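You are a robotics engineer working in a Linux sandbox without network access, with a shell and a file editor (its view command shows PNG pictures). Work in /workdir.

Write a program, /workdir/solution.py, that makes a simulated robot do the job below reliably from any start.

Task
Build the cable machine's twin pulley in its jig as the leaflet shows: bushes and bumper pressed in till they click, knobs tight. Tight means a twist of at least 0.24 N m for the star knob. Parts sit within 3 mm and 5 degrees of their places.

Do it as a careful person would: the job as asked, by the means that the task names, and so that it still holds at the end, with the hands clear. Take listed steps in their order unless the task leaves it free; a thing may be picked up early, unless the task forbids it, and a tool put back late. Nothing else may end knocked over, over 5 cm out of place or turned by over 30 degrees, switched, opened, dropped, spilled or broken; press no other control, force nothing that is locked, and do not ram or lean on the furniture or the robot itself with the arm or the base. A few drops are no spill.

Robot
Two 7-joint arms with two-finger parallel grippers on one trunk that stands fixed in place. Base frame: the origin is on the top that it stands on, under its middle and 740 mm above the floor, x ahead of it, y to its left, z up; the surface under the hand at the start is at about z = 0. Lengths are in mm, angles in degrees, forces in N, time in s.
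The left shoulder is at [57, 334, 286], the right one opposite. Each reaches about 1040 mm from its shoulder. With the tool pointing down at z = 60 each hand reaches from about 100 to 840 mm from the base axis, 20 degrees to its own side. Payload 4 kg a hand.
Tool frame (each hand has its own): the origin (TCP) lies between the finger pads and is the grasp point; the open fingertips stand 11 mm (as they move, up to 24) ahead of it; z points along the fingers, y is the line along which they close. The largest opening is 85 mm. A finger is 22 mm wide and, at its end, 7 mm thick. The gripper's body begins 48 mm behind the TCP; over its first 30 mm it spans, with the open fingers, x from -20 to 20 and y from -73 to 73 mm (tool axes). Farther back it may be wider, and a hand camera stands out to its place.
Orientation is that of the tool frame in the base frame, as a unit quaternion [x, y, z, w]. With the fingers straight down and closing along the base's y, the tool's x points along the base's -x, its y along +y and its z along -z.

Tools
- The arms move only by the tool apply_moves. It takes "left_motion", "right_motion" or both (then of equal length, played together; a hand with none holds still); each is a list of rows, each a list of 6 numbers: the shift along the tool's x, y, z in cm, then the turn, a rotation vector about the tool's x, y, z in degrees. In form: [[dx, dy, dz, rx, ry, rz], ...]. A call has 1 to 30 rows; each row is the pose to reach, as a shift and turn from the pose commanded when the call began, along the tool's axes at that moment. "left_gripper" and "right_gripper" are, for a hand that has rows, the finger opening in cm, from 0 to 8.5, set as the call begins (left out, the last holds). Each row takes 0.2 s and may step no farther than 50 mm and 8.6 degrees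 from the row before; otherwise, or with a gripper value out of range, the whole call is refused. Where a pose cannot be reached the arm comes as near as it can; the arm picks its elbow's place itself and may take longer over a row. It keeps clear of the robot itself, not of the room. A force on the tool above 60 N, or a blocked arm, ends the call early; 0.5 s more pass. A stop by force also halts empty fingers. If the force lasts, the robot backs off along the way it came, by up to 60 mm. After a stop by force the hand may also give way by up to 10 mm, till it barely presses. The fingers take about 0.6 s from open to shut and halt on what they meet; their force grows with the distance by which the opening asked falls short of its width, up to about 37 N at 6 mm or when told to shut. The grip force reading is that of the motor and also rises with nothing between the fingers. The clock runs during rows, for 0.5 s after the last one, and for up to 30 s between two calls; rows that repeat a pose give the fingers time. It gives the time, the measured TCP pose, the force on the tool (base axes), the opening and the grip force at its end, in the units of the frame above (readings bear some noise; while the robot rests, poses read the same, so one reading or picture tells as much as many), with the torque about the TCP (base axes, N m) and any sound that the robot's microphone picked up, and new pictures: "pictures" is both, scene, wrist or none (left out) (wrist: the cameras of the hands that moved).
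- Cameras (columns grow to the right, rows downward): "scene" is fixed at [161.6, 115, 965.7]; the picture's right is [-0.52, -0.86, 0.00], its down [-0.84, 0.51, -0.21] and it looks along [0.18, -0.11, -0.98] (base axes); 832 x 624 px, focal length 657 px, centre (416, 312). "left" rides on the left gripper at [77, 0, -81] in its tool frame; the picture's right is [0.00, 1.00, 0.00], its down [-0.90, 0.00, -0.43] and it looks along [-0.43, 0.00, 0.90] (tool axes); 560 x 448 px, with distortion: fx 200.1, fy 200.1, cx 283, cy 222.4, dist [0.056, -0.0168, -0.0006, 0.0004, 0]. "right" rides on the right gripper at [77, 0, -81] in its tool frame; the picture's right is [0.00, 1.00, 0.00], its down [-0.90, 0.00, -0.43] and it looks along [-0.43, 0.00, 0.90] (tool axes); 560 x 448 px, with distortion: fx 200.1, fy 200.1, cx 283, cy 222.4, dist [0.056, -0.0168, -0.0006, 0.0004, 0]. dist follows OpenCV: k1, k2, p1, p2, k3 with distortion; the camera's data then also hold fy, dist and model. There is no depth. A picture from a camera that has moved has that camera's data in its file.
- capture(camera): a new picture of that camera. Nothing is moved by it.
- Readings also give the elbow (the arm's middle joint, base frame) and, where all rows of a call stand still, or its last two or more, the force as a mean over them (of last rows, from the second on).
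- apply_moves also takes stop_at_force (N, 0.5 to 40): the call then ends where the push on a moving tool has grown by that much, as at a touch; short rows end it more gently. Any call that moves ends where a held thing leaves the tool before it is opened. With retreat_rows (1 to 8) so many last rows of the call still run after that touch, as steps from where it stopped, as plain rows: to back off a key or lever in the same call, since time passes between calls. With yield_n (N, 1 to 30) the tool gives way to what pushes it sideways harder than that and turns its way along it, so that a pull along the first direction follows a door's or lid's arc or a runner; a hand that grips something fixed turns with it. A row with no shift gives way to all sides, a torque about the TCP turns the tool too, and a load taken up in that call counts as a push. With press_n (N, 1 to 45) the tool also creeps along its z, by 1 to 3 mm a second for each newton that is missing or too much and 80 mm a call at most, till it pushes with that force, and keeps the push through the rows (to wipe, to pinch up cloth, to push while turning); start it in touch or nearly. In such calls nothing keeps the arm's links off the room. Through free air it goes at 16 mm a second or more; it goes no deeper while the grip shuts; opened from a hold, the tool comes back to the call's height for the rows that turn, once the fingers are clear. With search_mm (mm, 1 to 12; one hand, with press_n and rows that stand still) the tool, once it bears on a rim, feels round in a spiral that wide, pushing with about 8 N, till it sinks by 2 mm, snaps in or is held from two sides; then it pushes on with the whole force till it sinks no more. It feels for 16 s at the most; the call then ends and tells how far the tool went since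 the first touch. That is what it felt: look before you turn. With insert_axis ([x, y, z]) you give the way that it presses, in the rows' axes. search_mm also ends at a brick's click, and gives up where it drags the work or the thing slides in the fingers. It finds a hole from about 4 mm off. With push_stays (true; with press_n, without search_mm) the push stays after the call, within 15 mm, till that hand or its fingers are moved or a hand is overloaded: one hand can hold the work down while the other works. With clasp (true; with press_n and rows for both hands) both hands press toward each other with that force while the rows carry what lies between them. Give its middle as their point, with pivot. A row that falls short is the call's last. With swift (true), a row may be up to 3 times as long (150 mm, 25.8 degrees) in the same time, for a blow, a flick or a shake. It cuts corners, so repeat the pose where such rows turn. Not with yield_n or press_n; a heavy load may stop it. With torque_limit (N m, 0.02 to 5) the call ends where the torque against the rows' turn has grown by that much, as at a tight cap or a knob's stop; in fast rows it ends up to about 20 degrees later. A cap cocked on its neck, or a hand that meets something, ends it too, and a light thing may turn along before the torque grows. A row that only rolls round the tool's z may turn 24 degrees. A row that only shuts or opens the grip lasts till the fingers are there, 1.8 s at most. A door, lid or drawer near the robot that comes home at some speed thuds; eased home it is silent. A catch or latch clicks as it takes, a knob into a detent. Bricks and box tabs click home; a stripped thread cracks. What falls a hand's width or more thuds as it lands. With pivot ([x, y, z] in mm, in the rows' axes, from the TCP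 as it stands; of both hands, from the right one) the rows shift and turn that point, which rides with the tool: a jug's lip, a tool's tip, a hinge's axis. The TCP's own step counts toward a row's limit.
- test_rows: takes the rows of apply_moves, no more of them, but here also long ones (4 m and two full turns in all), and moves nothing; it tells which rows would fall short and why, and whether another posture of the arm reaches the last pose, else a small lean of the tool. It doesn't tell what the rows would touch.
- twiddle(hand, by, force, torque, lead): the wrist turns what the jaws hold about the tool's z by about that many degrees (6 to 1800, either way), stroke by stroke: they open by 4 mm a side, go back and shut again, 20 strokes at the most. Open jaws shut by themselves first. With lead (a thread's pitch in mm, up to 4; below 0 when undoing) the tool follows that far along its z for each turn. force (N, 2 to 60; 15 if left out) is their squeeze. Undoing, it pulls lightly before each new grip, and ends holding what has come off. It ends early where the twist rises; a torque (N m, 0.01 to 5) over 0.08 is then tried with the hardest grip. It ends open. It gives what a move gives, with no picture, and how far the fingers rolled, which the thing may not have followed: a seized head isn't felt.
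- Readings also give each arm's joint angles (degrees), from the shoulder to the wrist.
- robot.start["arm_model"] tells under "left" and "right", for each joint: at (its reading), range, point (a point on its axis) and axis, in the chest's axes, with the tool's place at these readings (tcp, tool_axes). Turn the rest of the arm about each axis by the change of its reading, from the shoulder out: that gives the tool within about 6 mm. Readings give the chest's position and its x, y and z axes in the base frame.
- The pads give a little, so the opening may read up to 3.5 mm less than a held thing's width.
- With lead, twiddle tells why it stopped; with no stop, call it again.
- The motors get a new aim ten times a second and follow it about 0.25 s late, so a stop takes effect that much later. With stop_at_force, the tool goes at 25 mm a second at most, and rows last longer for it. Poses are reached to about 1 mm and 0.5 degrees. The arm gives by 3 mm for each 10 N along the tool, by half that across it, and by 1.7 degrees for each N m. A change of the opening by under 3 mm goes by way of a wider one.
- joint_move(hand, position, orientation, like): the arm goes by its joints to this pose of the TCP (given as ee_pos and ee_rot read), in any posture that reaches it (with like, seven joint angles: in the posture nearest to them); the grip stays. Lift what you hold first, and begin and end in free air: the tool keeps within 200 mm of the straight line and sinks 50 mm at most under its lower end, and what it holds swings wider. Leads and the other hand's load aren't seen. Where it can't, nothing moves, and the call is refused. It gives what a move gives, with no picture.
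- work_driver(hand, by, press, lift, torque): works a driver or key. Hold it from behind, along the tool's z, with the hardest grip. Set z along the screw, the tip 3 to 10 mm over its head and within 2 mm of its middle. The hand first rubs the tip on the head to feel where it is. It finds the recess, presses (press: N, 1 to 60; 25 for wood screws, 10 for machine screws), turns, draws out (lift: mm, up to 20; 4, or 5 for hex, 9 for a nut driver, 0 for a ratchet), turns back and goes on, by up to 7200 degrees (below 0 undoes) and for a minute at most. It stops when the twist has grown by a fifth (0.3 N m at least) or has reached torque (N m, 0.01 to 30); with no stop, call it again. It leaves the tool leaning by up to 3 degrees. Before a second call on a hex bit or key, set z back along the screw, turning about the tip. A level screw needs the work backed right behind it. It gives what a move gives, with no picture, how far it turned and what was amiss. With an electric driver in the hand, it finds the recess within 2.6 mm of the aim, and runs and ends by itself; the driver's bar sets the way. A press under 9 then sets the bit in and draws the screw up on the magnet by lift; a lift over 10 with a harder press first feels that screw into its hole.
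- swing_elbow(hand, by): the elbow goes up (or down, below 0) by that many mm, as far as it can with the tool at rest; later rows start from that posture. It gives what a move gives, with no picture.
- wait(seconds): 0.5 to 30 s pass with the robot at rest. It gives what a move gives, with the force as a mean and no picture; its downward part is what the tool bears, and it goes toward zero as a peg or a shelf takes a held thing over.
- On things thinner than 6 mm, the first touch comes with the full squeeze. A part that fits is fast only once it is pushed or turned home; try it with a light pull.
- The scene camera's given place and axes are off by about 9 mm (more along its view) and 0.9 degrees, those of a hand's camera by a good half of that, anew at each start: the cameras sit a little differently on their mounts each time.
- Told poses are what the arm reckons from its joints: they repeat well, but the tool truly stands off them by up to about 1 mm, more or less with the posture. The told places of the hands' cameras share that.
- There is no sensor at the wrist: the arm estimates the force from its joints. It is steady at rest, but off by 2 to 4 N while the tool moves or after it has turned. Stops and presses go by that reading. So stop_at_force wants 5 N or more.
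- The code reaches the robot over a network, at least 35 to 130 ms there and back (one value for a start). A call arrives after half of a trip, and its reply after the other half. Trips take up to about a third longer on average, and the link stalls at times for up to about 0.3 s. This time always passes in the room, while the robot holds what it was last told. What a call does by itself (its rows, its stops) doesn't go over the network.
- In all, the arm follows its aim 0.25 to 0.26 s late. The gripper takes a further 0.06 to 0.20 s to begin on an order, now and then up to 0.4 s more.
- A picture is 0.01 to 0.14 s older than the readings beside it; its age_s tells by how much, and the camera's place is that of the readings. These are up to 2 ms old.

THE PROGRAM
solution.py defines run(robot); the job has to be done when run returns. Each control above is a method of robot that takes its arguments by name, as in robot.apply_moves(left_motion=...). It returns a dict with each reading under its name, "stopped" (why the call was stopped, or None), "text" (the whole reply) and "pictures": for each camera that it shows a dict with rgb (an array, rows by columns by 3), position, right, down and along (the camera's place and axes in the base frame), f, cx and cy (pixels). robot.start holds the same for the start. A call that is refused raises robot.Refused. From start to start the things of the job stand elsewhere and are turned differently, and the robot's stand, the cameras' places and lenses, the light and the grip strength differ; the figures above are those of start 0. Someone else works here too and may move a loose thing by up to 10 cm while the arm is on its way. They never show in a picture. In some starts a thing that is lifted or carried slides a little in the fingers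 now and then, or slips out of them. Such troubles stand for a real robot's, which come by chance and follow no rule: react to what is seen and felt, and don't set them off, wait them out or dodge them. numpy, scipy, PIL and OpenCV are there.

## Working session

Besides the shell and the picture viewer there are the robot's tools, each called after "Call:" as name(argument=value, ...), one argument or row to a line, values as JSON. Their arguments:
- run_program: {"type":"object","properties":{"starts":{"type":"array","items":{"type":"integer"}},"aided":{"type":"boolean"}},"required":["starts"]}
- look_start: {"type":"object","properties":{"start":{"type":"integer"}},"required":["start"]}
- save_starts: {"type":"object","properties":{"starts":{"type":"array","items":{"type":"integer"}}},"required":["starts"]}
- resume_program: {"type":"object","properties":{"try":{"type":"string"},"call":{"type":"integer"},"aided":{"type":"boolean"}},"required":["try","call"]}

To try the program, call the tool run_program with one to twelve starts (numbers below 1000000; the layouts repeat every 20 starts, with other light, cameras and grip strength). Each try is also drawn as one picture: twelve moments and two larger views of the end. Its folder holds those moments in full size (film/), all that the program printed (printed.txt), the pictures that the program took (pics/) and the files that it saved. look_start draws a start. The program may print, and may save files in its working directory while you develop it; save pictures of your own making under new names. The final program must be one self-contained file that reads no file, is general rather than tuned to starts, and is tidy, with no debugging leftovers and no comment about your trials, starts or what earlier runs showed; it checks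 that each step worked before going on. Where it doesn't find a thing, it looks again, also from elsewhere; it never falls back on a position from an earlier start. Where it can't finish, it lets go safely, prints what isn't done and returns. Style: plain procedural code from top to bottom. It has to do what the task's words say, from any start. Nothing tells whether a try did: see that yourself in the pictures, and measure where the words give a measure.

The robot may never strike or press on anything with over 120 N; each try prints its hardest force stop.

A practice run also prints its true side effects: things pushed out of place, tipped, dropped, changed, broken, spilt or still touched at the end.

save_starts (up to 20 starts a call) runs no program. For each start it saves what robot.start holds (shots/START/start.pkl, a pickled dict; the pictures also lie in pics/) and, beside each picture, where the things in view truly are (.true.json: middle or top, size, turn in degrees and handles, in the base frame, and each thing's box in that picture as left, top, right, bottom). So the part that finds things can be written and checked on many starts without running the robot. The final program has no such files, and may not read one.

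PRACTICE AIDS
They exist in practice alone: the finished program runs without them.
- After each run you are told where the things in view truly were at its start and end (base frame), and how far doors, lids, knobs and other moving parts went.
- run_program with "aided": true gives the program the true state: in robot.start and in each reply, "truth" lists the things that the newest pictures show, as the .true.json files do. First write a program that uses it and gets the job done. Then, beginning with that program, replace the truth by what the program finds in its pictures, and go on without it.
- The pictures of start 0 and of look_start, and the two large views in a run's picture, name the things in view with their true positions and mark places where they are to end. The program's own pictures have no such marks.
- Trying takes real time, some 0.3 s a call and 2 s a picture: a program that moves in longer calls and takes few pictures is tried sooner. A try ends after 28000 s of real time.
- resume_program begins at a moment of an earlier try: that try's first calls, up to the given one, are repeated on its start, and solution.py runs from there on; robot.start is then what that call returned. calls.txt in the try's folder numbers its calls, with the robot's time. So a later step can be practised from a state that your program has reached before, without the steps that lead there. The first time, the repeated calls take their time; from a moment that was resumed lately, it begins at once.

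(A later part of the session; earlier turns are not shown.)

```bash
cd /workdir; cat src/a_head.py src/b_move.py src/c_camera.py
```

```text
"""Builds the twin pulley in its jig: spacers, wheels, bushes, tubes, cover, knobs, bumper."""
import cv2
import numpy as np
from scipy import ndimage
from scipy.optimize import least_squares
from scipy.spatial.transform import Rotation

SIDE = {"left": 1, "right": -1}
OTHER = {"left": "right", "right": "left"}
SHOULDER = {"left": np.array([57.0, 334.0, 286.0]), "right": np.array([57.0, -334.0, 286.0])}
CAMERA_MOUNT = np.array([77.0, 0.0, -81.0])
UP = np.array([0.0, 0.0, 1.0])

PLATE = (212.0, 52.0)                   # length and width of the frame's plate and of the cover
JIG = (248.0, 84.0)
WALL = 380.0                            # how far the bench runs on behind the frame
PLATE_HEIGHTS = {"frame": (5.0, 10.0), "cover": (12.0, 17.0)}
POSTS = {-91.0: 56.0, -46.0: 71.0, 0.0: 64.0, 46.0: 71.0, 91.0: 56.0}     # place along the frame: height of the top
COVER_HOLES = {-91.0: 3.75, -46.0: 5.5, 0.0: 4.5, 46.0: 5.5, 91.0: 3.75}  # place along the cover: radius

# For each kind of part: its height, width and bore; how high on it the fingertips grip; how high its
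# foot is when it is let go and when it is fitted; the least shares of its colours; its section from foot to top and the
# round edges that show from above, both as (height, radius); and the zones of its top as
# (inner radius, outer radius, colour). A part with a "tilt" lies with its top that much raised.
PARTS = {
    "short spacer": {"height": 10, "width": 21, "bore": 11, "grip": 2, "release": 10, "seat": 10, "colours": {"grey": 0.4},
                     "section": [(0, 5.5), (0, 10.5), (10, 10.5), (10, 5.5)],
                     "rings": [(10, 10.5), (10, 5.5)],
                     "zones": [(6.5, 9.5, "grey"), (12, 17, "grey")]},
    "wheel": {"height": 20, "width": 57, "bore": 18, "grip": 3, "release": 20, "seat": 20, "colours": {"dim": 0.4},
              "section": [(0, 9), (0, 28.5), (20, 28.5), (20, 25), (20, 9)],
              "rings": [(20, 28.5), (20, 28.5), (20, 9.0)],
              "zones": [(0, 27, "dim"), (32, 40, "grey")]},
    "bush": {"height": 28, "width": 24, "bore": 10.5, "grip": 10, "release": 33, "seat": 21, "colours": {"brass": 0.4}, "tilt": 10,
             "section": [(0, 5.6), (0, 8.8), (20, 8.8), (20, 12), (28, 12), (28, 5.2)],
             "rings": [(28, 12.0), (28, 5.0)],
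             "zones": [(0, 3.5, "dark"), (6.5, 11, "brass")]},
    "long spacer": {"height": 39, "width": 15.5, "bore": 8.5, "grip": 20, "release": 10, "seat": 10, "colours": {"grey": 0.4},
                    "section": [(0, 4.4), (0, 7.5), (39, 7.5), (39, 4.4)],
                    "rings": [(39, 7.5), (39, 4.4), (39, 4.4)],
                    "zones": [(0, 3, "dark"), (5.5, 11, "grey")]},
    "guard": {"height": 39, "width": 15.5, "bore": 7, "grip": 20, "release": 10, "seat": 10, "colours": {"red": 0.4},
              "section": [(0, 3.6), (0, 7.7), (39, 7.7), (39, 3.6)],
              "rings": [(39, 7.7), (39, 3.6)],
              "zones": [(0, 2.5, "dark"), (4.5, 7, "red")]},
    "knob": {"height": 18, "width": 32, "bore": 10, "grip": 3, "release": 64, "seat": 54, "colours": {"dim": 0.4, "brass": 0.06},
             "section": [(0, 5), (0, 9), (5, 9), (5, 15.5), (18, 15.5), (18, 7.6), (18, 5)],
             "rings": [(18, 7.6), (18, 5.0)],
             "zones": [(0, 3.5, "dark"), (5.5, 7, "brass"), (9.5, 13, "dim")]},
    "bumper": {"height": 18, "width": 21, "bore": 0, "grip": 2.5, "release": 55, "seat": 55, "colours": {"blue": 0.4},
               "section": [(0, 4.2), (0, 10.6), (13, 10.6), (18, 8)],
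               "rings": [(18, 8.0), (13, 10.6), (0, 10.6)],
               "zones": [(0, 8, "blue"), (16, 20, "grey")]},
}
COVER = {"height": 5, "width": PLATE[1], "bore": 9, "grip": -9, "release": 49, "seat": 49}

# The leaflet's order: which part goes on the post at which place along the frame.
STEPS = [("short spacer", -46.0), ("short spacer", 46.0), ("wheel", -46.0), ("wheel", 46.0),
         ("bush", -46.0), ("bush", 46.0), ("long spacer", 0.0), ("guard", -91.0), ("guard", 91.0),
         ("cover", 0.0), ("knob", -46.0), ("knob", 46.0), ("bumper", 0.0)]
KNOB_TIGHT = 0.24       # the least twist that counts as tight
KNOB_TORQUE = 0.35      # the twist aimed at
KNOB_PITCH = 1.5
TURNING_PITCH = -30.0   # a fallen part is grasped at this lean and put down a quarter turn further on

state = {}


def wanted():
    """The kinds of the parts that are still to be fitted, in their order."""
    return [kind for kind, _ in STEPS[state["done"]:]]


# ---------------------------------------------------------------- moving the arms
# A pose is [x, y, z, yaw, pitch]: the tool points down, is turned by yaw about the
# vertical and leans by pitch about the line along which the fingers close.

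def about_z(degrees):
    return Rotation.from_euler("z", degrees, degrees=True).as_matrix()


def tool_axes(yaw, pitch=0.0):
    return about_z(yaw) @ np.diag([-1.0, 1.0, -1.0]) @ Rotation.from_euler("y", pitch, degrees=True).as_matrix()


def unit(vectors):
    return vectors / (np.linalg.norm(vectors, axis=-1, keepdims=True) + 1e-12)


def wrap(degrees, period=360.0):
    return (degrees + period / 2) % period - period / 2


def tip_reach(opening):
    """How far the fingertips stand ahead of the TCP at this opening."""
    return np.sqrt(57.1 ** 2 - (opening / 2 - 5.1) ** 2) - 32.3


def call(control, **arguments):
    reply = getattr(state["robot"], control)(**arguments)
    if "left_ee_pos" in reply:
        state["reply"] = reply
    return reply


def reading(hand, name):
    return state["reply"][f"{hand}_{name}"]


def tool(hand):
    """The measured place and axes of the tool."""
    place = np.array(reading(hand, "ee_pos"), float) + state["offset"][hand]
    return place, Rotation.from_quat(reading(hand, "ee_rot")).as_matrix()


def azimuth(hand, point):
    return np.degrees(np.arctan2(point[1] - SHOULDER[hand][1], point[0] - SHOULDER[hand][0]))


def from_shoulder(hand, point):
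    return np.linalg.norm(np.asarray(point)[:2] - SHOULDER[hand][:2])


def pose(hand):
    """The measured pose, with the yaw counted the way the wrist is wound."""
    place, axes = tool(hand)
    yaw = np.degrees(np.arctan2(-axes[0, 1], axes[1, 1]))
    pitch = np.degrees(np.arctan2(axes[2, 0], -axes[2, 2]))
    wound = azimuth(hand, place) + SIDE[hand] * (158 - reading(hand, "joint angles")[6])
    return np.r_[place, wound + wrap(yaw - wound), pitch]


def raised(start, z):
    return np.r_[start[:2], z, start[3:]]


def in_steps(start, path, step, turn=8.0):
    """Cuts a path of poses into steps of at most so many mm and degrees."""
    steps = []
    for goal in path:
        change = np.asarray(goal, float) - start
        rolls_only = np.linalg.norm(change[:3]) < 1e-6 and abs(change[4]) < 1e-6 and abs(start[4]) < 1e-6
        count = max(np.linalg.norm(change[:3]) / step, np.hypot(*change[3:]) / (2.5 * turn if rolls_only else turn), 1)
        count = int(np.ceil(count - 0.01))
        steps += [start + change * (i + 1) / count for i in range(count)]
        start = start + change
    return steps


def as_rows(hand, poses):
    """Poses in the base frame as rows from where the tool stands."""
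    place, axes = tool(hand)
    rows, before = [], np.zeros(3)
    for goal in poses:
        turn = Rotation.from_matrix(axes.T @ tool_axes(goal[3], goal[4])).as_rotvec(degrees=True)
        other_way = turn * (1 - 360 / max(np.linalg.norm(turn), 1e-9))
        before = min((turn, other_way), key=lambda way: np.linalg.norm(way - before))
        rows.append([float(value) for value in np.r_[axes.T @ (goal[:3] - place) / 10, before]])
    return rows


def move(hand, *path, opening=None, step=45.0, turn=8.0, rest=0, **options):
    """Moves along a path of poses; the reply tells whether the call was stopped on the way."""
    steps = in_steps(pose(hand), path, step, turn)
    steps += steps[-1:] * rest
    if opening is not None:
        options[f"{hand}_gripper"] = float(np.clip(opening, 0, 85)) / 10
    while steps:
        part, steps = steps[:30], steps[30:]
        reply = call("apply_moves", **{f"{hand}_motion": as_rows(hand, part)}, **options)
        if reply["stopped"] or not arrived(hand, part[-1]):
            break
        steps = in_steps(pose(hand), steps, step, turn)
    return reply


def arrived(hand, goal):
    error = np.abs(pose(hand) - goal)
    return error[:3].max() < 6 and max(abs(wrap(error[3])), error[4]) < 3


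def travel(hand, *path, **options):
    """Moves through free air; an arm that is held up on the way is given a new posture before its next task."""
    move(hand, *path, **options)
    if not arrived(hand, path[-1]):
        log('NOT ARRIVED', pose(hand), path[-1])
        state["working"] = None
    return arrived(hand, path[-1])


def settle(hand, goal):
    """Takes out what is left over after a long move."""
    for _ in range(3):
        error = np.abs(pose(hand) - goal)
        if error[:2].max() < 0.2 and error[2] < 0.6 and error[3:].max() < 0.2:
            break
        move(hand, goal, rest=1)


def move_both(goals):
    """Moves both hands at once, each straight to its pose, with the fingers wide open and so out of the cameras' way."""
    starts = {hand: pose(hand) for hand in goals}
    count = max(len(in_steps(starts[hand], [goals[hand]], 45.0)) for hand in goals)
    for first in range(0, count, 30):
        shares = np.arange(first + 1, min(first + 30, count) + 1) / count
        rows = {hand: as_rows(hand, [starts[hand] + (goals[hand] - starts[hand]) * share for share in shares]) for hand in goals}
        call("apply_moves", left_motion=rows["left"], right_motion=rows["right"], left_gripper=8.5, right_gripper=8.5)


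def reachable(hand, *path):
    steps = in_steps(pose(hand), path, 150.0, 45.0)
    return "fall short" not in state["robot"].test_rows(**{f"{hand}_motion": as_rows(hand, steps[:30])})["text"]


def take_posture(hand, goal, angles):
    """Goes straight up, clear of all that stands on the bench, then by the joints into a known posture."""
    if pose(hand)[2] < goal[2] - 10:
        move(hand, raised(pose(hand), goal[2]))
    try:
        call("joint_move", hand=hand, position=[float(value) for value in goal[:3]], like=angles,
             orientation=[float(value) for value in Rotation.from_matrix(tool_axes(*goal[3:])).as_quat()])
    except state["robot"].Refused:
        move(hand, goal)
    if np.linalg.norm(pose(hand)[:3] - goal[:3]) > 30:
        raise RuntimeError(f"the {hand} arm is held up")


def park(hand):
    """Takes the arm out of the other's way."""
    goal = np.array([340.0, SIDE[hand] * 620.0, 365.0, SIDE[hand] * 120.0, 0.0])
    start = pose(hand)
    if np.linalg.norm(start[:3] - goal[:3]) > 20:
        if start[2] < 340:
            move(hand, [min(max(start[0], 330), 380), start[1], 365, start[3], 0])
        take_posture(hand, goal, [-87, 22, -59, 84, 19, 85, 88])



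# ---------------------------------------------------------------- pictures

def as_view(hand, picture):
    """A hand camera's picture, scaled so that the bench is a grey of 1, with the gripper masked out."""
    told = Rotation.from_matrix(np.array([picture["right"], picture["down"], picture["along"]], float).T).as_matrix()
    image = picture["rgb"].astype(np.float32)
    view = {"hand": hand, "place": np.array(picture["position"], float), "axes": told,
            "focal": np.array([picture["f"], picture.get("fy", picture["f"])]),
            "middle": np.array([picture["cx"], picture["cy"]]), "distortion": picture.get("dist", [0] * 5),
            "image": image / np.median(image[:250:3, ::3].reshape(-1, 3), axis=0).astype(np.float32),
            "clear": np.ones(image.shape[:2], np.uint8)}
    view["tool_axes"] = tool(hand)[1]
    view["tool_place"] = view["place"] - view["tool_axes"] @ CAMERA_MOUNT
    half, tip = reading(hand, "opening") / 2, tip_reach(reading(hand, "opening"))
    for side in (-1, 1):
        finger = [[x, side * (half + y), tip + z] for x in (-11, 11) for y in (0, 8) for z in (0, -60)]
        link = [[x, side * y, z] for x in (-14, 14) for y, z in ((half + 2, tip - 38), (half + 30, tip - 34), (80, -62), (5, -62))]
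        for shape in (finger, link):
            hide(view, view["tool_place"] + np.array(shape) @ view["tool_axes"].T, 9)
    view["clear"][395:] = 0
    return view


def look(hand):
    return as_view(hand, call("capture", camera=hand)["pictures"][hand])


def camera(view, mount=None):
    """The camera's place and axes, with the error of its mount taken out."""
    mount = state["mount"][view["hand"]] if mount is None else mount
    return view["place"] + view["axes"] @ mount[:3], view["axes"] @ Rotation.from_rotvec(np.radians(mount[3:])).as_matrix()


def project(view, points, mount=None):
    place, axes = camera(view, mount)
    seen = (np.asarray(points, float) - place) @ axes
    x, y = (np.clip(seen[..., i] / np.maximum(seen[..., 2], 1e-3), -1.7, 1.7) for i in (0, 1))
    k1, k2, p1, p2, k3 = view["distortion"]
    r2 = np.minimum(x * x + y * y, 3.5)
    gain = 1 + r2 * (k1 + r2 * (k2 + r2 * k3))
    bent = [x * gain + 2 * p1 * x * y + p2 * (r2 + 2 * x * x), y * gain + p1 * (r2 + 2 * y * y) + 2 * p2 * x * y]
    return np.stack(bent, -1) * view["focal"] + view["middle"]


def hide(view, points, margin):
    """Masks out what a convex thing with these corners covers."""
    hull = cv2.convexHull(project(view, points).astype(np.int32))
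    cv2.fillConvexPoly(view["clear"], hull, 0)
    cv2.polylines(view["clear"], [hull], True, 0, 2 * margin)


def sample(view, pixels):
    """The colours at a two-dimensional array of pixels, and whether each is in clear sight."""
    pixels = pixels.astype(np.float32)
    colours = cv2.remap(view["image"], pixels, None, cv2.INTER_CUBIC, borderMode=cv2.BORDER_REPLICATE)
    return colours, cv2.remap(view["clear"], pixels, None, cv2.INTER_NEAREST) > 0


def grid(middle, half, step):
    """Points of a level patch; the first index runs along x, the second along y."""
    half = np.broadcast_to(half, 2)
    xs, ys = (middle[i] + step * np.arange(-int(half[i] / step), int(half[i] / step) + 1) for i in (0, 1))
    return np.stack(np.meshgrid(xs, ys, indexing="ij"), -1)


def at_height(points, z):
    points = np.asarray(points, float)[..., :2]
    return np.concatenate([points, np.broadcast_to(z, points.shape[:-1])[..., None]], -1)


def from_above(view, patch, z):
    """The picture as seen from straight above on a level patch at this height."""
    return sample(view, project(view, at_height(patch, z)))


def tint(colours, name):
    """How surely, from 0 to 1, the colours are of the named kind."""
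    red, green, blue = (np.maximum(colours[..., i], 0) for i in range(3))
    top = np.maximum(np.maximum(red, green), blue) + 0.12
    if name == "dark":
        return np.clip((0.85 - top) / 0.3, 0, 1)
    if name in ("grey", "dim"):
        plain = np.clip((0.3 - (top - 0.12 - np.minimum(np.minimum(red, green), blue)) / top) / 0.15, 0, 1)
        return plain * np.clip((top - 0.35) / 0.2 if name == "grey" else (1.05 - top) / 0.3, 0, 1)
    margin = {"red": np.minimum(red - green - 0.15 * top, 0.3 * top + 2 * (blue - green)),
              "blue": blue - np.maximum(red, green) - 0.05 * top,
              "brass": np.minimum(1.5 * (green - blue), 1.5 * (red - green)),
              "lime": np.minimum(green - blue - 0.2 * top, 0.45 * top + 2 * (green - red))}[name]
    return np.clip(margin / top / 0.25, 0, 1)
```

```bash
cd /workdir; cat src/d_plates.py src/e_parts.py src/f_room.py
```

```text
# ---------------------------------------------------------------- the frame and the cover
# A plate's place is [x, y, heading]; its long side runs along the heading.

def on_plate(plate, along, across=0.0):
    cos, sin = np.cos(np.radians(plate[2])), np.sin(np.radians(plate[2]))
    return np.stack([plate[0] + along * cos - across * sin, plate[1] + along * sin + across * cos], -1)


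def plate_coordinates(plate, points):
    return (np.asarray(points, float)[..., :2] - plate[:2]) @ about_z(plate[2])[:2, :2]


def spot_plate(views, name, z):
    """Roughly where a dark (frame) or lime (cover) oblong lies, or None."""
    patch = grid((400, 0), (400, 560), 4.0)
    total, count = 0.0, 0.0
    for view in views:
        colours, clear = from_above(view, patch, z)
        alike = np.clip((0.85 - colours.max(-1)) / 0.25, -1, 1) if name == "frame" else 2 * tint(colours, "lime") - 1
        total, count = total + alike * clear, count + clear
    evidence = (total / np.maximum(count, 1)).astype(np.float32)
    best, found = 0.55, None
    for heading in range(0, 180, 3):
        along, across = np.abs(np.moveaxis(plate_coordinates(np.array([0, 0, heading]), grid((0, 0), 130, 4.0)), -1, 0))
        inside = (along < PLATE[0] / 2) & (across < PLATE[1] / 2)
        border = (along < PLATE[0] / 2 + 18) & (across < PLATE[1] / 2 + 18) & ~inside
        score = cv2.filter2D(evidence, -1, (inside / inside.sum() - border / border.sum()).astype(np.float32) / 2)
        if score.max() > best:
            best, found = score.max(), np.r_[patch[np.unravel_index(score.argmax(), score.shape)], heading]
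    return found


def plate_outline(name):
    """Points on a plate's outline and holes, with the way out of the plate, as along and across."""
    length, width = PLATE
    along, across = np.linspace(-0.47, 0.47, 40) * length, np.linspace(-0.4, 0.4, 12) * width
    outline = [[s, side * width / 2, 0, side] for side in (-1, 1) for s in along]
    outline += [[side * length / 2, t, side, 0] for side in (-1, 1) for t in across]
    if name == "cover":
        ways = [(np.cos(angle), np.sin(angle)) for angle in np.arange(10) * np.pi / 5]
        outline += [[s + radius * c, radius * d, -c, -d] for s, radius in COVER_HOLES.items() for c, d in ways]
    return np.array(outline, float)


def find_edges(view, name, plate, heights, reach):
    """Where the picture shows the plate's edges, within reach (mm) of where they are expected."""
    outline = plate_outline(name)
    points = on_plate(plate, outline[:, 0], outline[:, 1])
    ways = on_plate(np.r_[0, 0, plate[2]], outline[:, 2], outline[:, 3])
    facing = ((camera(view)[0][:2] - points) * ways).sum(1) > 0
    hole = np.abs(outline[:, 0]) / PLATE[0] + np.abs(outline[:, 1]) / PLATE[1] < 0.49
    behind_lugs = (np.abs(outline[:, 0]) > 58) & (name == "frame")
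    z = np.where(facing, *heights)
    shifts = np.linspace(-1, 1, 61) * (reach + 3)
    line = project(view, at_height(points[:, None] + shifts[:, None] * ways[:, None], z[:, None]))
    colours, clear = sample(view, line)
    level = np.minimum(colours.mean(-1), 1.3) if name == "frame" else 2.0 * (colours[..., 2] - colours[..., :2].mean(-1))
    slope = ndimage.gaussian_filter1d(level, 0.7 / (shifts[1] - shifts[0]), axis=1, order=1, mode="nearest")
    allowed = np.abs(shifts) <= np.where(hole, min(reach, 2.5), reach)[:, None]
    rows, peak = np.arange(len(line)), np.where(allowed, slope, -1).argmax(1)
    weight = np.maximum(slope - 0.6 * slope[rows, peak, None], 0) * (np.abs(shifts - shifts[peak, None]) < 2.5)
    pixels = (line * weight[..., None]).sum(1) / (weight.sum(1)[:, None] + 1e-9)
    tangent = project(view, at_height(points + ways[:, ::-1] * [0.2, -0.2], z)) - line[:, 30]
    normals = tangent[:, ::-1] * [1, -1] / (np.linalg.norm(tangent, axis=1)[:, None] + 1e-9)
    normals *= np.sign((normals * (line[:, 31] - line[:, 30])).sum(1))[:, None]
    good = clear.all(1) & (slope[rows, peak] / (shifts[1] - shifts[0]) > 0.08) & ~(facing & (hole | behind_lugs))
    good &= ~hole | (reach < 4)
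    return outline[good], z[good], pixels[good], normals[good]


def edge_misfit(view, edges, plate, mount, bleed):
    """How many pixels each edge is off, where the plate's colour spreads by bleed pixels in the picture."""
    outline, z, pixels, normals = edges
    expected = project(view, at_height(on_plate(plate, outline[:, 0], outline[:, 1]), z), mount)
    return ((expected - pixels) * normals).sum(1) + bleed


def calibrate(hand, views):
    """Fits the camera's mount and the places of both plates to pictures taken from several sides."""
    names = ("frame", "cover")
    guess = np.r_[state["mount"][hand], state["frame"], state["cover"], 0, 0]
    for reach in (14, 8, 4, 2.5, 2):
        state["mount"][hand] = guess[:6]
        edges = [(view, i, find_edges(view, name, guess[6 + 3 * i:9 + 3 * i], PLATE_HEIGHTS[name], reach))
                 for view in views for i, name in enumerate(names)]

        def misfit(x):
            return np.concatenate([edge_misfit(view, found, x[6 + 3 * i:9 + 3 * i], x[:6], x[12 + i])
                                   for view, i, found in edges] + [x[:6] / [10, 10, 10, 1, 1, 1], x[12:]])

        fit = least_squares(misfit, guess, loss="cauchy", f_scale=max(reach / 6, 0.4))
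        guess = fit.x
    state["mount"][hand] = guess[:6]
    state["frame"], state["cover"] = guess[6:9], guess[9:12]
    return len(fit.fun) > 400 and np.median(np.abs(fit.fun)) < 0.6


def fit_plate(view, name, guess, heights, reaches):
    """The exact place of a plate that lies near the guess, and the share of its outline that shows there."""
    guess = np.r_[guess, 0]
    for reach in reaches:
        edges = find_edges(view, name, guess[:3], heights, reach)
        fit = least_squares(lambda x: np.r_[edge_misfit(view, edges, x[:3], None, x[3]), x[3]], guess,
                            loss="cauchy", f_scale=max(reach / 6, 0.4))
        guess = fit.x
    return guess[:3], (np.abs(fit.fun) < 1).sum() / len(plate_outline(name))


# ---------------------------------------------------------------- finding the loose parts

def edge_directions(colours, step):
    """Each point's edge as a vector at twice the edge's angle, so that both ways of a step count alike."""
    image = np.sqrt(np.clip(colours, 0.02, 1.6))
    dx, dy = (ndimage.gaussian_filter(image, (0.6 / step, 0.6 / step, 0), order=order) / step
              for order in ((1, 0, 0), (0, 1, 0)))
    xx, yy, xy = (dx * dx).sum(-1), (dy * dy).sum(-1), (dx * dy).sum(-1)
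    size = np.sqrt(xx + yy) + 1e-6
    return np.stack([xx - yy, 2 * xy], -1) / (size * (size + 0.05))[..., None]


def round_mean(field, step, inner, outer):
    """The mean of a field over a ring round each point; of edge directions, how well they follow the ring."""
    x, y = np.moveaxis(grid((0, 0), outer + step, step), -1, 0)
    radius, angle = np.hypot(x, y), np.arctan2(y, x)
    ring = np.clip((outer - radius) / step + 0.5, 0, 1) * np.clip((radius - inner) / step + 0.5 + (inner <= 0), 0, 1)
    ring /= ring.sum()
    if field.ndim == 2:
        return cv2.filter2D(field, -1, ring, borderType=cv2.BORDER_CONSTANT)
    return sum(cv2.filter2D(field[..., i], -1, ring * wave(2 * angle), borderType=cv2.BORDER_CONSTANT)
               for i, wave in enumerate((np.cos, np.sin)))


def level_evidence(views, patch, z, tints):
    """Edges and colours on a level patch, averaged over the views that see each point, the nearer ones more."""
    step = patch[1, 0, 0] - patch[0, 0, 0]
    sums, total = {name: 0.0 for name in ("edges", *tints)}, 1e-9
    for view in views:
        colours, clear = from_above(view, patch, z)
        offsets = at_height(patch, z) - camera(view)[0]
        weight = (clear * (offsets[..., 2] * 300) ** 2 / (offsets ** 2).sum(-1) ** 2).astype(np.float32)
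        total = total + weight
        sums["edges"] = sums["edges"] + edge_directions(colours, step) * weight[..., None]
        for name in tints:
            sums[name] = sums[name] + tint(colours, name) * weight
    return {name: np.asarray(field / (total[..., None] if name == "edges" else total), np.float32) for name, field in sums.items()}


def part_scores(views, kind, patch, lift=0.0):
    """How well the edges and how well the colours speak for such a part standing at each point."""
    part, step = PARTS[kind], patch[1, 0, 0] - patch[0, 0, 0]
    tints = {name for _, _, name in part["zones"]}
    levels = {z: level_evidence(views, patch, z + lift, tints if z == part["height"] else ()) for z in {z for z, _ in part["rings"]}}
    edges = np.mean([round_mean(levels[z]["edges"], step, radius - step / 2, radius + step / 2) for z, radius in part["rings"]], 0)
    zones = [round_mean(levels[part["height"]][name], step, inner, outer) for inner, outer, name in part["zones"]]
    return edges, zones


def likeness(views, kind, patch, lift=0.0):
    edges, zones = part_scores(views, kind, patch, lift)
    return np.clip(edges, 0, 1) * np.prod([np.clip(zone / 0.7, 0, 1) for zone in zones], 0)


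def peaks(score, patch, least):
    tops = np.argwhere((score == ndimage.maximum_filter(score, 9)) & (score > least))
    return sorted(((float(score[i, j]), patch[i, j]) for i, j in tops), key=lambda peak: -peak[0])


def pinpoint(views, kind, near, lift=0.0, reach=5.0):
    """The exact place of a part that stands near this point, and how much it looks like that part."""
    size = max(outer for _, outer, _ in PARTS[kind]["zones"])
    patch = grid(near, reach + size + 4, 0.4)
    score = likeness(views, kind, patch, lift) * (np.linalg.norm(patch - near[:2], axis=-1) <= reach)
    weight = np.maximum(score - 0.85 * score.max(), 0) + 1e-12
    weight *= np.linalg.norm(patch - patch.reshape(-1, 2)[score.argmax()], axis=-1) < 2
    return (patch * weight[..., None]).sum((0, 1)) / weight.sum(), float(score.max())


def on_jig(points, margin=0.0):
    return (np.abs(plate_coordinates(state["frame"], points)) < np.array(JIG) / 2 + margin).all(-1)


def on_cover(points, margin=0.0):
    return (np.abs(plate_coordinates(state["cover"], points)) < np.array(PLATE) / 2 + margin).all(-1)


def find_parts(views):
    """All that looks like a standing part, the likeliest first; each spot goes to the kind that suits it best."""
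    patch = grid((300, state["frame"][1]), (330, 460), 1.5)
    spots = [(score, kind, place) for kind in PARTS
             for score, place in peaks(likeness(views, kind, patch), patch, 0.24)
             if not on_jig(place) and not on_cover(place, -6)]
    found = []
    for _, kind, place in sorted(spots, key=lambda spot: -spot[0] * (0.85 if "spacer" in spot[1] else 1)):
        if all(np.linalg.norm(place - part["place"]) > PARTS[part["kind"]]["width"] / 2 + 5 for part in found):
            found.append({"kind": kind, "place": place, "floor": 0, "axis": UP, "standing": True})
    return found


# ---------------------------------------------------------------- how a part lies
# A part's axis points from its foot to its top and its floor is the height of its lowest point.
# It is "standing" if it is known to be upright and flat on the bench.

def upright(part):
    return part["axis"][2] > 0.9


def lying(part):
    return abs(part["axis"][2]) < 0.9


def heading_of(axis):
    return np.degrees(np.arctan2(axis[1], axis[0]))


def section(kind):
    """The part's section, as (along its axis, radius) from its middle."""
    return np.array(PARTS[kind]["section"], float) - [PARTS[kind]["height"] / 2, 0]


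def like_ends(kind):
    return np.array_equal(section(kind), section(kind)[::-1] * [-1, 1])


def middle_height(kind, axis):
    """How high a part's middle is above its lowest point."""
    along, radius = section(kind).T
    return (radius * np.hypot(*axis[:2]) - along * axis[2]).max()


def middle_of(part):
    return np.r_[part["place"], part["floor"] + middle_height(part["kind"], part["axis"])]


def lying_axis(kind, heading):
    tilt, heading = np.radians([PARTS[kind].get("tilt", 0), heading])
    return np.r_[np.cos(tilt) * np.cos(heading), np.cos(tilt) * np.sin(heading), np.sin(tilt)]


# ---------------------------------------------------------------- what stands in the way

BENCH = grid((350, 0), (420, 640), 2.0)
LEVELS = np.array([0, 5, 10, 12, 17, 21, 28, 40, 50, 54, 64, 72, 90, 115, 135, 160, 200, 240, 270])


def extent(part):
    """The radius and the height of the room that a part takes up."""
    width, height = PARTS[part["kind"]]["width"], PARTS[part["kind"]]["height"]
    level, rise = np.hypot(*part["axis"][:2]), abs(part["axis"][2])
    return np.hypot(width, height * level) / 2, part["floor"] + width * level + height * rise


def odd_pixels(view):
    """Where the picture shows anything but bare bench."""
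    image = cv2.GaussianBlur(view["image"], (0, 0), 1.0)
    level = image.mean(-1) + 0.15
    colour = np.abs(image - image.mean(-1, keepdims=True)).sum(-1) / level
    slope = np.hypot(cv2.Sobel(level, -1, 1, 0), cv2.Sobel(level, -1, 0, 1)) / 8 / level
    odd = ((colour > 0.13) | (slope > 0.03) | (level < 0.55)).astype(np.uint8)
    return cv2.morphologyEx(odd, cv2.MORPH_CLOSE, cv2.getStructuringElement(cv2.MORPH_ELLIPSE, (9, 9)))


def map_bench(views, parts):
    """Notes the heights of the leaflets, which lean back, and of all other things that are not the job's."""
    odd, warmth, count = 0, 0.0, 0
    for view in views:
        pixels = project(view, at_height(BENCH, 2.0)).astype(np.float32)
        colours, clear = sample(view, pixels)
        odd = odd + cv2.remap(odd_pixels(view), pixels, None, cv2.INTER_NEAREST) * clear
        warmth = warmth + np.clip((colours[..., 0] - colours[..., 2]) / (colours.mean(-1) + 0.05), 0, 0.12) * clear
        count = count + clear
    known = on_jig(BENCH, 7) | on_cover(BENCH, 12)
    for part in parts:
        known |= np.linalg.norm(BENCH - part["place"], axis=-1) < extent(part)[0] + 11
    clutter = ndimage.binary_fill_holes((odd >= 0.8 * count) & ~known) & ~known
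    state["clutter"] = ndimage.binary_opening(clutter, np.ones((3, 3)))
    paper = (ndimage.uniform_filter(warmth / np.maximum(count, 1), 3) > 0.035) & ~known & (BENCH[..., 0] > state["frame"][0])
    labels, _ = ndimage.label(ndimage.binary_opening(ndimage.binary_closing(paper, np.ones((3, 3))), np.ones((11, 11))))
    sizes = np.bincount(labels.ravel())
    depth = 2.0 * np.cumsum(np.maximum.accumulate((labels > 0) & (sizes[labels] > 2500), axis=0), axis=0)
    state["leaflets"] = np.maximum(state["leaflets"], np.minimum(depth * np.tan(np.radians(70)), 268))


def cell(points):
    """The indices of points on the map of the bench."""
    cells = np.round((points[..., :2] - BENCH[0, 0]) / 2).astype(int).clip(0, np.array(BENCH.shape[:2]) - 1)
    return cells[..., 0], cells[..., 1]


def in_the_open(point):
    """Whether a point is in reach, and neither on a leaflet nor by the wall nor on the mast."""
    return (state["leaflets"][cell(point)] < 40 and 20 < point[0] < state["frame"][0] + WALL - 130 and np.hypot(*point) > 55
            and min(from_shoulder(hand, point) for hand in SIDE) < 720)


def work_heights(without=None):
    """The heights of the jig with the frame's plate and the fitted parts, of the cover and its stand, and of the loose parts."""
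    ahead, across = np.moveaxis(plate_coordinates(state["frame"], BENCH), -1, 0)
    along, across = np.abs(ahead), np.abs(across)
    plate = (along < PLATE[0] / 2) & (across < PLATE[1] / 2)
    lugs = ((np.abs(along - 81) < 15) & (across < 35)) | ((along < 116) & (across < 20))
    shapes = [(on_jig(BENCH), 5), (plate | lugs, 10)]
    for kind, place in STEPS[:state["done"]]:
        size = PARTS.get(kind, COVER)
        inside = plate if kind == "cover" else np.hypot(ahead - place, across) < size["width"] / 2 + 0.5
        shapes += [(inside, size["seat"] + size["height"]), (np.hypot(ahead - place, across) < 5.5, POSTS[place])]
    along, across = np.abs(np.moveaxis(plate_coordinates(state["stand"], BENCH), -1, 0))
    shapes += [((along < 68) & (across < 9), 5), ((np.abs(along - 68) < 7) & (across < 33), 12)]
    if without != "cover" and "cover" in wanted():
        shapes.append((on_cover(BENCH), 17))
    shapes += [(np.linalg.norm(BENCH - part["place"], axis=-1) < extent(part)[0] + 1, extent(part)[1])
               for part in state["loose"] if part is not without]
    return np.max([inside * top for inside, top in shapes], 0)


def room_round(blocked):
    """How far each point of the bench is from what is blocked, for each of the levels."""
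    return 2 * np.minimum([cv2.distanceTransform((~points).astype(np.uint8), cv2.DIST_L2, 5) for points in blocked], 500) - 1


def work_room():
    heights = work_heights()
    return room_round([heights > level for level in LEVELS])


def free_room(without=None):
    """The room round the work, the leaflets, the other things, the wall and the mast with its jutting block."""
    from_mast = np.linalg.norm(BENCH, axis=-1)
    posts = [top * (np.linalg.norm(BENCH - on_plate(state["frame"], along), axis=-1) < 5.5) for along, top in POSTS.items()]
    heights = np.max([*posts, work_heights(without), state["leaflets"], 50 * (state["clutter"] & (state["leaflets"] == 0)),
                      89 * (from_mast < 50), 1000 * ((from_mast < 28) | (BENCH[..., 0] > state["frame"][0] + WALL))], 0)
    block = (BENCH[..., 0] < 77) & (np.abs(BENCH[..., 1]) < 26)
    return room_round([(heights > level) | (block & (72 <= level < 115)) for level in LEVELS])


def gripper_points(opening):
    """Points on the underside of the fingers, the palm, the wrist and the camera, in the tool's frame."""
    half, tip = opening / 2, tip_reach(opening)
    outline = [(half, tip), (half + 4, tip), (half + 7, tip), (half + 10, tip - 15), (half + 14, tip - 32),
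               (half + 22, tip - 38), (half + 30, tip - 50), (half + 31, tip - 60), (0, -48), (half / 2, -48)]
    points = [[x, side * y, z] for y, z in outline for x in (-11, -4, 4, 11) for side in (-1, 1)]
    points += [[x, y, -48] for x in (-20, 20) for y in np.linspace(-1, 1, 9) * (half + 30)]
    points += [[48 * np.cos(angle), 48 * np.sin(angle), z] for angle in np.arange(16) * np.pi / 8 for z in (-78, -150, -230)]
    points += [[x, y, z] for x, z in ((58, -70), (80, -76), (102, -88), (90, -125)) for y in (-24, 0, 24)]
    return np.array(points, float)


def room_at(room, points):
    level = np.searchsorted(LEVELS, points[..., 2] - 1.5, side="right").clip(1) - 1
    return np.where(points[..., 2] < 0, -1, room[(level, *cell(points))])


def clearance(room, poses, opening):
    """The least distance between the gripper and anything on the bench, over these poses."""
    points = gripper_points(opening)
    return min(room_at(room, place[:3] + points @ tool_axes(*place[3:]).T).min() for place in np.array(poses, float))


def route(hand, goal, room, opening, *beyond):
    """A path in free air from where the hand is to a pose, from which the poses beyond are in reach; or None."""
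    start, goal = pose(hand), np.array(goal, float)
    hubs = [[state["frame"][0] - 40, (start[1] + goal[1]) / 2], [340, SIDE[hand] * 120], [340, goal[1]]]
    for z in dict.fromkeys([max(start[2], goal[2]), max(goal[2], 150.0), 310.0]):
        first, last = raised(start, z), raised(goal, z)
        ways = [[], [np.r_[first[:3], last[3:]]], [np.r_[last[:3], first[3:]]]]
        ways += [[np.r_[hub, z, first[3:]], np.r_[hub, z, last[3:]]] for hub in hubs]
        ways = [way for way in ways if clearance(room, in_steps(first, [*way, last, goal], 15.0, 6.0), opening) > 12]
        for way in ways[::3]:
            path = [first, *way, last, goal]
            path = [step for before, step in zip([start, *path], path) if np.abs(step - before).max() > 1] or [goal]
            if reachable(hand, *path, *beyond):
                return path
    return None
```

```bash
cd /workdir; cat src/f_search.py src/g_survey.py
```

```text
# ---------------------------------------------------------------- recognising a part that has fallen

def all_axes(kind):
    """Directions all round, some 18 degrees apart; a part with like ends is never upside down."""
    return [np.array([np.sin(tilt) * np.cos(heading), np.sin(tilt) * np.sin(heading), np.cos(tilt)])
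            for tilt in np.radians(np.arange(0, 91 if like_ends(kind) else 181, 18))
            for heading in np.linspace(0, 2 * np.pi, max(round(20 * np.sin(tilt)), 1), endpoint=False)]


def visible_edges(kind, axis, eye):
    """Points on the rims and sides that show from the direction eye, about the part's middle, and the way each edge runs."""
    corners, across = section(kind), unit(np.cross(axis, eye))
    faces, points, ways = np.diff(corners, axis=0), [], []
    for i, (along, radius) in enumerate(corners):
        angles = np.linspace(0, 2 * np.pi, int(3 * radius), endpoint=False)[:, None]
        out = np.cos(angles) * across + np.sin(angles) * np.cross(axis, across)
        beside = faces[max(i - 1, 0):i + 1]
        facing = [(rise * out - spread * axis) @ eye > 0.05 * np.hypot(rise, spread) for rise, spread in beside]
        hollow = len(beside) == 2 and np.linalg.det(beside) > 0
        out = out[np.all(facing, 0) if hollow else np.any(facing, 0)]
        points.append(along * axis + radius * out)
        ways.append(np.cross(axis, out))
    for corner, face in zip(corners, faces):
        count = int(face[0] * np.linalg.norm(np.cross(axis, eye)) / 2)
        line = corner + (np.arange(count)[:, None] + 0.5) / max(count, 1) * face
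        for side in (-1, 1):
            points.append(line @ [axis, side * across])
            ways.append(np.tile(face @ [axis, side * across], (count, 1)))
    return np.concatenate(points), unit(np.concatenate(ways))


def shape_scores(views, kind, axis, middles, blur):
    """How well a part's edges and colours fit the pictures, blurred by so many pixels, at each of some nearby points."""
    middle = middles.mean(0)
    edges, colours, count, total = 0.0, 0.0, 0, 0
    for view in views:
        fields = view.setdefault("fields", {})
        if blur not in fields:
            fields[blur] = edge_directions(view["image"], 0.6 / blur).astype(np.float32)
        if kind not in fields:
            fields[kind] = [tint(view["image"], name).astype(np.float32) / share for name, share in PARTS[kind]["colours"].items()]
        points, ways = (values[::round(blur / 0.6)] for values in visible_edges(kind, axis, unit(camera(view)[0] - middle)))
        outline, ahead, inside = project(view, middle + [points, points + 0.1 * ways, 0.75 * points]).astype(np.float32)
        shifts = (project(view, middles) - project(view, middle)).astype(np.float32)[:, None]
        right, down = unit(ahead - outline).T
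        seen = cv2.remap(fields[blur], outline + shifts, None, cv2.INTER_LINEAR)
        clear = cv2.remap(view["clear"], outline + shifts, None, cv2.INTER_NEAREST)
        edges = edges + (seen[..., 0] * clear) @ (right ** 2 - down ** 2) - (seen[..., 1] * clear) @ (2 * right * down)
        colours = colours + np.array([(cv2.remap(field, inside + shifts, None, cv2.INTER_LINEAR) * clear).sum(1)
                                      for field in fields[kind]])
        count, total = count + clear.sum(1), total + len(points)
    count = np.maximum(count, 0.75 * total)
    return edges / count * np.minimum(colours / count, 1).prod(0)


def best_match(views, room, kind, axis, middles, blur):
    """The best of those middles at which a part is clear of the work and yet borne by it or by the bench."""
    size = np.array([PARTS[kind]["height"], PARTS[kind]["width"]]) / 2
    depth = (size / np.maximum([abs(axis[2]), np.hypot(*axis[:2])], 1e-3)).min()
    floor = middles[:, 2] - middle_height(kind, axis)
    possible = (floor > -1.5) & (room_at(room, at_height(middles, floor - 2)) < np.hypot(*size))
    possible &= (room_at(room, middles) > size.min() - 3) & (room_at(room, middles - (depth - 5) * UP) > 0)
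    middles = middles[possible] if possible.any() else middles[:1]
    scores = shape_scores(views, kind, axis, middles, blur) if possible.any() else np.zeros(1)
    return {"kind": kind, "axis": axis, "middle": middles[scores.argmax()], "score": float(scores.max())}


def score_of(match):
    return match["score"]


def refine(views, room, match):
    """Shifts and tips a match in ever finer steps to where it fits best."""
    cube = np.stack(np.meshgrid(*[np.arange(-2, 3)] * 3), -1).reshape(-1, 3)
    for blur, step, turn in ((1.5, 1.5, 0.16), (1.5, 1, 0.12), (1.5, 1, 0.08), (0.6, 0.7, 0.08), (0.6, 0.5, 0.05), (0.6, 0.4, 0.04)):
        aside = np.linalg.svd(match["axis"][None])[2][1:]
        match = max((best_match(views, room, match["kind"], axis, match["middle"] + step * cube, blur)
                     for axis in unit(match["axis"] + turn * grid((0, 0), 1, 1).reshape(-1, 2) @ aside)), key=score_of)
    return match


def shows_wheel_top(views, place):
    """Whether a wheel that lies flat on the bench shows the rings that only its top has."""
    edges = level_evidence(views, grid(place, 30, 0.5), PARTS["wheel"]["height"], ())["edges"]
    return round_mean(edges, 0.5, 22, 25.5)[60, 60] > 0.15


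def as_part(views, room, match):
    """A part that touches nothing lies flat on the bench; at the work, whose edges may mislead, a match counts for less."""
    kind, axis, middle = match["kind"], match["axis"], match["middle"]
    part = {"kind": kind, "place": middle[:2], "floor": max(middle[2] - middle_height(kind, axis), 0), "axis": axis,
            "standing": False, "score": match["score"]}
    flat = max((UP, -UP, lying_axis(kind, heading_of(axis))), key=lambda way: way @ axis)
    if room_at(room, raised(middle, 2)) < extent(part)[0] + 1:
        part["score"] -= 0.15 if "spacer" in kind else 0.05
    elif flat @ axis > 0.9:
        part.update(floor=0, axis=flat)
        if kind == "wheel" and not lying(part):
            part["axis"] = UP if shows_wheel_top(views, part["place"]) else -UP
        part["standing"] = upright(part)
    part["score"] -= 0.06 * sum(np.linalg.norm(goal[:2] - part["place"]) < 15 for _, goal in state["failed"])
    return part


def recognise(views, kinds, spot, reach):
    """The part of these kinds, in any pose, that fits the pictures best within some 15 mm more than reach of a spot."""
    room, chosen = work_room(), []
    offsets = np.concatenate([at_height(grid((0, 0), 15, 3.0).reshape(-1, 2), floor) for floor in range(0, 57, 4)])
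    matches = [best_match(views, room, kind, axis, np.r_[tile, middle_height(kind, axis)] + offsets, 1.5)
               for tile in grid(spot, reach, 33.0).reshape(-1, 2) for kind in kinds for axis in all_axes(kind)]
    for match in sorted(matches, key=score_of, reverse=True):
        if len(chosen) < 20 and sum(np.linalg.norm(match["middle"] - other["middle"]) < 10 for other in chosen) < 5:
            chosen.append(match)
    return max((as_part(views, room, refine(views, room, match)) for match in chosen), key=score_of)


# ---------------------------------------------------------------- looking over the bench

def use(hand):
    """Parks the other arm and brings this one over the jig, in its working posture."""
    side, (x, y, _) = SIDE[hand], state["frame"]
    if state["working"] != hand:
        park(OTHER[hand])
        take_posture(hand, np.array([330, side * 60, 330, side * 90, 0]), [-2, 20, -65, 90, 19, 82, 26])
        state["working"] = hand
    elif pose(hand)[2] < 190:
        move(hand, raised(pose(hand), 190))


def stand_ready():
    """Both hands high over the bench, each on its own side."""
    for hand in sorted(SIDE, key=lambda name: name != state["working"]):
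        take_posture(hand, np.array([360, SIDE[hand] * 220, 365, SIDE[hand] * 45, 0]), [-40, 14, -75, 93, 15, 86, 95])
    state["working"] = None


def find_frame():
    """Finds the frame from high up."""
    views = []
    for x, y, pitch in ((340, 170, 15), (300, 300, 25), (440, 170, 0)):
        move_both({hand: np.array([x, SIDE[hand] * y, 365, SIDE[hand] * 35, pitch]) for hand in SIDE})
        for hand in SIDE:
            views.append(look(hand))
            state["offset"][hand] += views[-1]["tool_place"] - tool(hand)[0]
        state["frame"] = spot_plate(views, "frame", 10)
        if state["frame"] is not None:
            return
    raise RuntimeError("the frame is not to be seen")


def bench_views(elsewhere=False):
    """Eight pictures that between them show the bench from several sides."""
    x, y, _ = state["frame"]
    stands = [(260, 140, 35, 28), (x + 30, 140, 35, 0), (x + 30, 330, 35, 0), (260, 330, 35, 28)]
    if elsewhere:
        stands = [(300, 190, 10, 35), (x - 20, 190, 75, 0), (x - 10, 290, 110, 0), (290, 290, 70, 20)]
    views = []
    for ahead, aside, yaw, pitch in stands:
        move_both({hand: np.array([ahead, y + SIDE[hand] * aside, 220, SIDE[hand] * yaw, pitch]) for hand in SIDE})
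        views += [look(hand) for hand in SIDE]
    return views


def find_cover():
    """Finds the cover in pictures of the whole bench, and gives these."""
    for elsewhere in (False, True):
        stand_ready()
        views = bench_views(elsewhere)
        cover = spot_plate(views, "cover", 15)
        if cover is not None:
            state["cover"] = cover
            return views
    raise RuntimeError("the cover is nowhere to be seen")


def missing():
    """The kinds of which fewer parts are known than are still wanted."""
    return [kind for kind in PARTS if sum(part["kind"] == kind for part in state["loose"]) < wanted().count(kind)]


def take_stock(views):
    """Notes where the wanted parts stand, and what else is on the bench."""
    found = find_parts(views)
    map_bench(views, found)
    for part in found:
        if part["kind"] in missing() and in_the_open(part["place"]):
            state["loose"].append(part)
    map_bench(views, state["loose"])
    state["first_clutter"] = ndimage.binary_dilation(state["clutter"], iterations=3)


def close_views(spot):
    """Pictures of a spot from three sides, as far as the arm gets there."""
    hand = min(SIDE, key=lambda name: abs(from_shoulder(name, spot) - 460) - 60 * (name == state["working"]))
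    easy = SHOULDER[hand][:2] + [370, -SIDE[hand] * 220]
    use(hand)
    room, views = free_room(), []
    for turn in (70, 160, 250) if SIDE[hand] * (pose(hand)[3] - azimuth(hand, spot)) < 160 else (250, 160, 70):
        for share in (0, 0.25, 0.5):
            point = spot + share * (easy - spot)
            path = route(hand, np.r_[point, 110 + 120 * share, azimuth(hand, point) + SIDE[hand] * turn, 0], room, 60)
            if path and not travel(hand, *path, opening=60, rest=2):
                return views
            if path:
                views.append(look(hand))
                break
    return views


def note_found(part):
    state["loose"].append(part)
    state["clutter"] &= np.linalg.norm(BENCH - part["place"], axis=-1) > extent(part)[0] + 11


def examine(spots, reach=0):
    """Looks closely at one spot after another while parts are missing, and notes each that shows plainly;
    gives the doubtful ones."""
    doubtful = []
    for spot in spots:
        if missing() and (reach or all(np.linalg.norm(spot - part["place"]) > extent(part)[0] + 4 for part in state["loose"])):
            views = close_views(spot)
            if views:
                part = recognise(views, missing(), spot, reach)
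                log('CLOSE', len(views), spot, reach, state["done"], part)
                if part["score"] > 0.32:
                    note_found(part)
                else:
                    doubtful.append(part)
    return doubtful


def survey(elsewhere=False):
    """Looks the bench over again. Gives the spots that look like a missing part and, once one has been lost,
    those with a new thing of a part's size, the nearest to the loss first."""
    stand_ready()
    views = bench_views(elsewhere)
    map_bench(views, state["loose"])
    spots = [part["place"] for part in find_parts(views) if part["kind"] in missing()]
    if state["lost_at"] is not None:
        labels, count = ndimage.label(state["clutter"] & ~state["first_clutter"])
        blobs = [BENCH[labels == label] for label in range(1, count + 1)]
        spots += [blob.mean(0) for blob in blobs if 20 < len(blob) < 1500]
        spots.sort(key=from_loss)
    log('survey', missing(), np.round([spot for spot in spots if in_the_open(spot)][:8]).tolist())
    return [spot for spot in spots if in_the_open(spot)][:8]


def from_loss(spot):
    return 0 if state["lost_at"] is None else np.linalg.norm(spot - state["lost_at"])


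def calibrate_cameras(views):
    """Each hand looks at the frame and the cover from three sides."""
    for hand, side in SIDE.items():
        use(hand)
        x, y, _ = state["frame"]
        close = []
        for goal in ([x + 30, y, 140, side * 10, 0], [x - 50, y, 140, side * 180, 0], [x, y + side * 20, 130, side * 90, 0]):
            move(hand, goal, rest=2)
            close.append(look(hand))
        if not calibrate(hand, [view for view in views if view["hand"] == hand] + close):
            raise RuntimeError(f"the {hand} camera's pictures don't fit the frame and the cover")
        state["frame"][2] = wrap(state["frame"][2] - 90, 180) + 90
        exact, share = fit_plate(close[-1], "frame", state["frame"], PLATE_HEIGHTS["frame"], (2, 2))
        state["frame_for"][hand] = exact if share > 0.5 else state["frame"].copy()
        state["stand"] = state["cover"].copy()
        log('calib', hand, state["mount"][hand], state["frame"], exact, share, state["cover"], state["offset"][hand])
```

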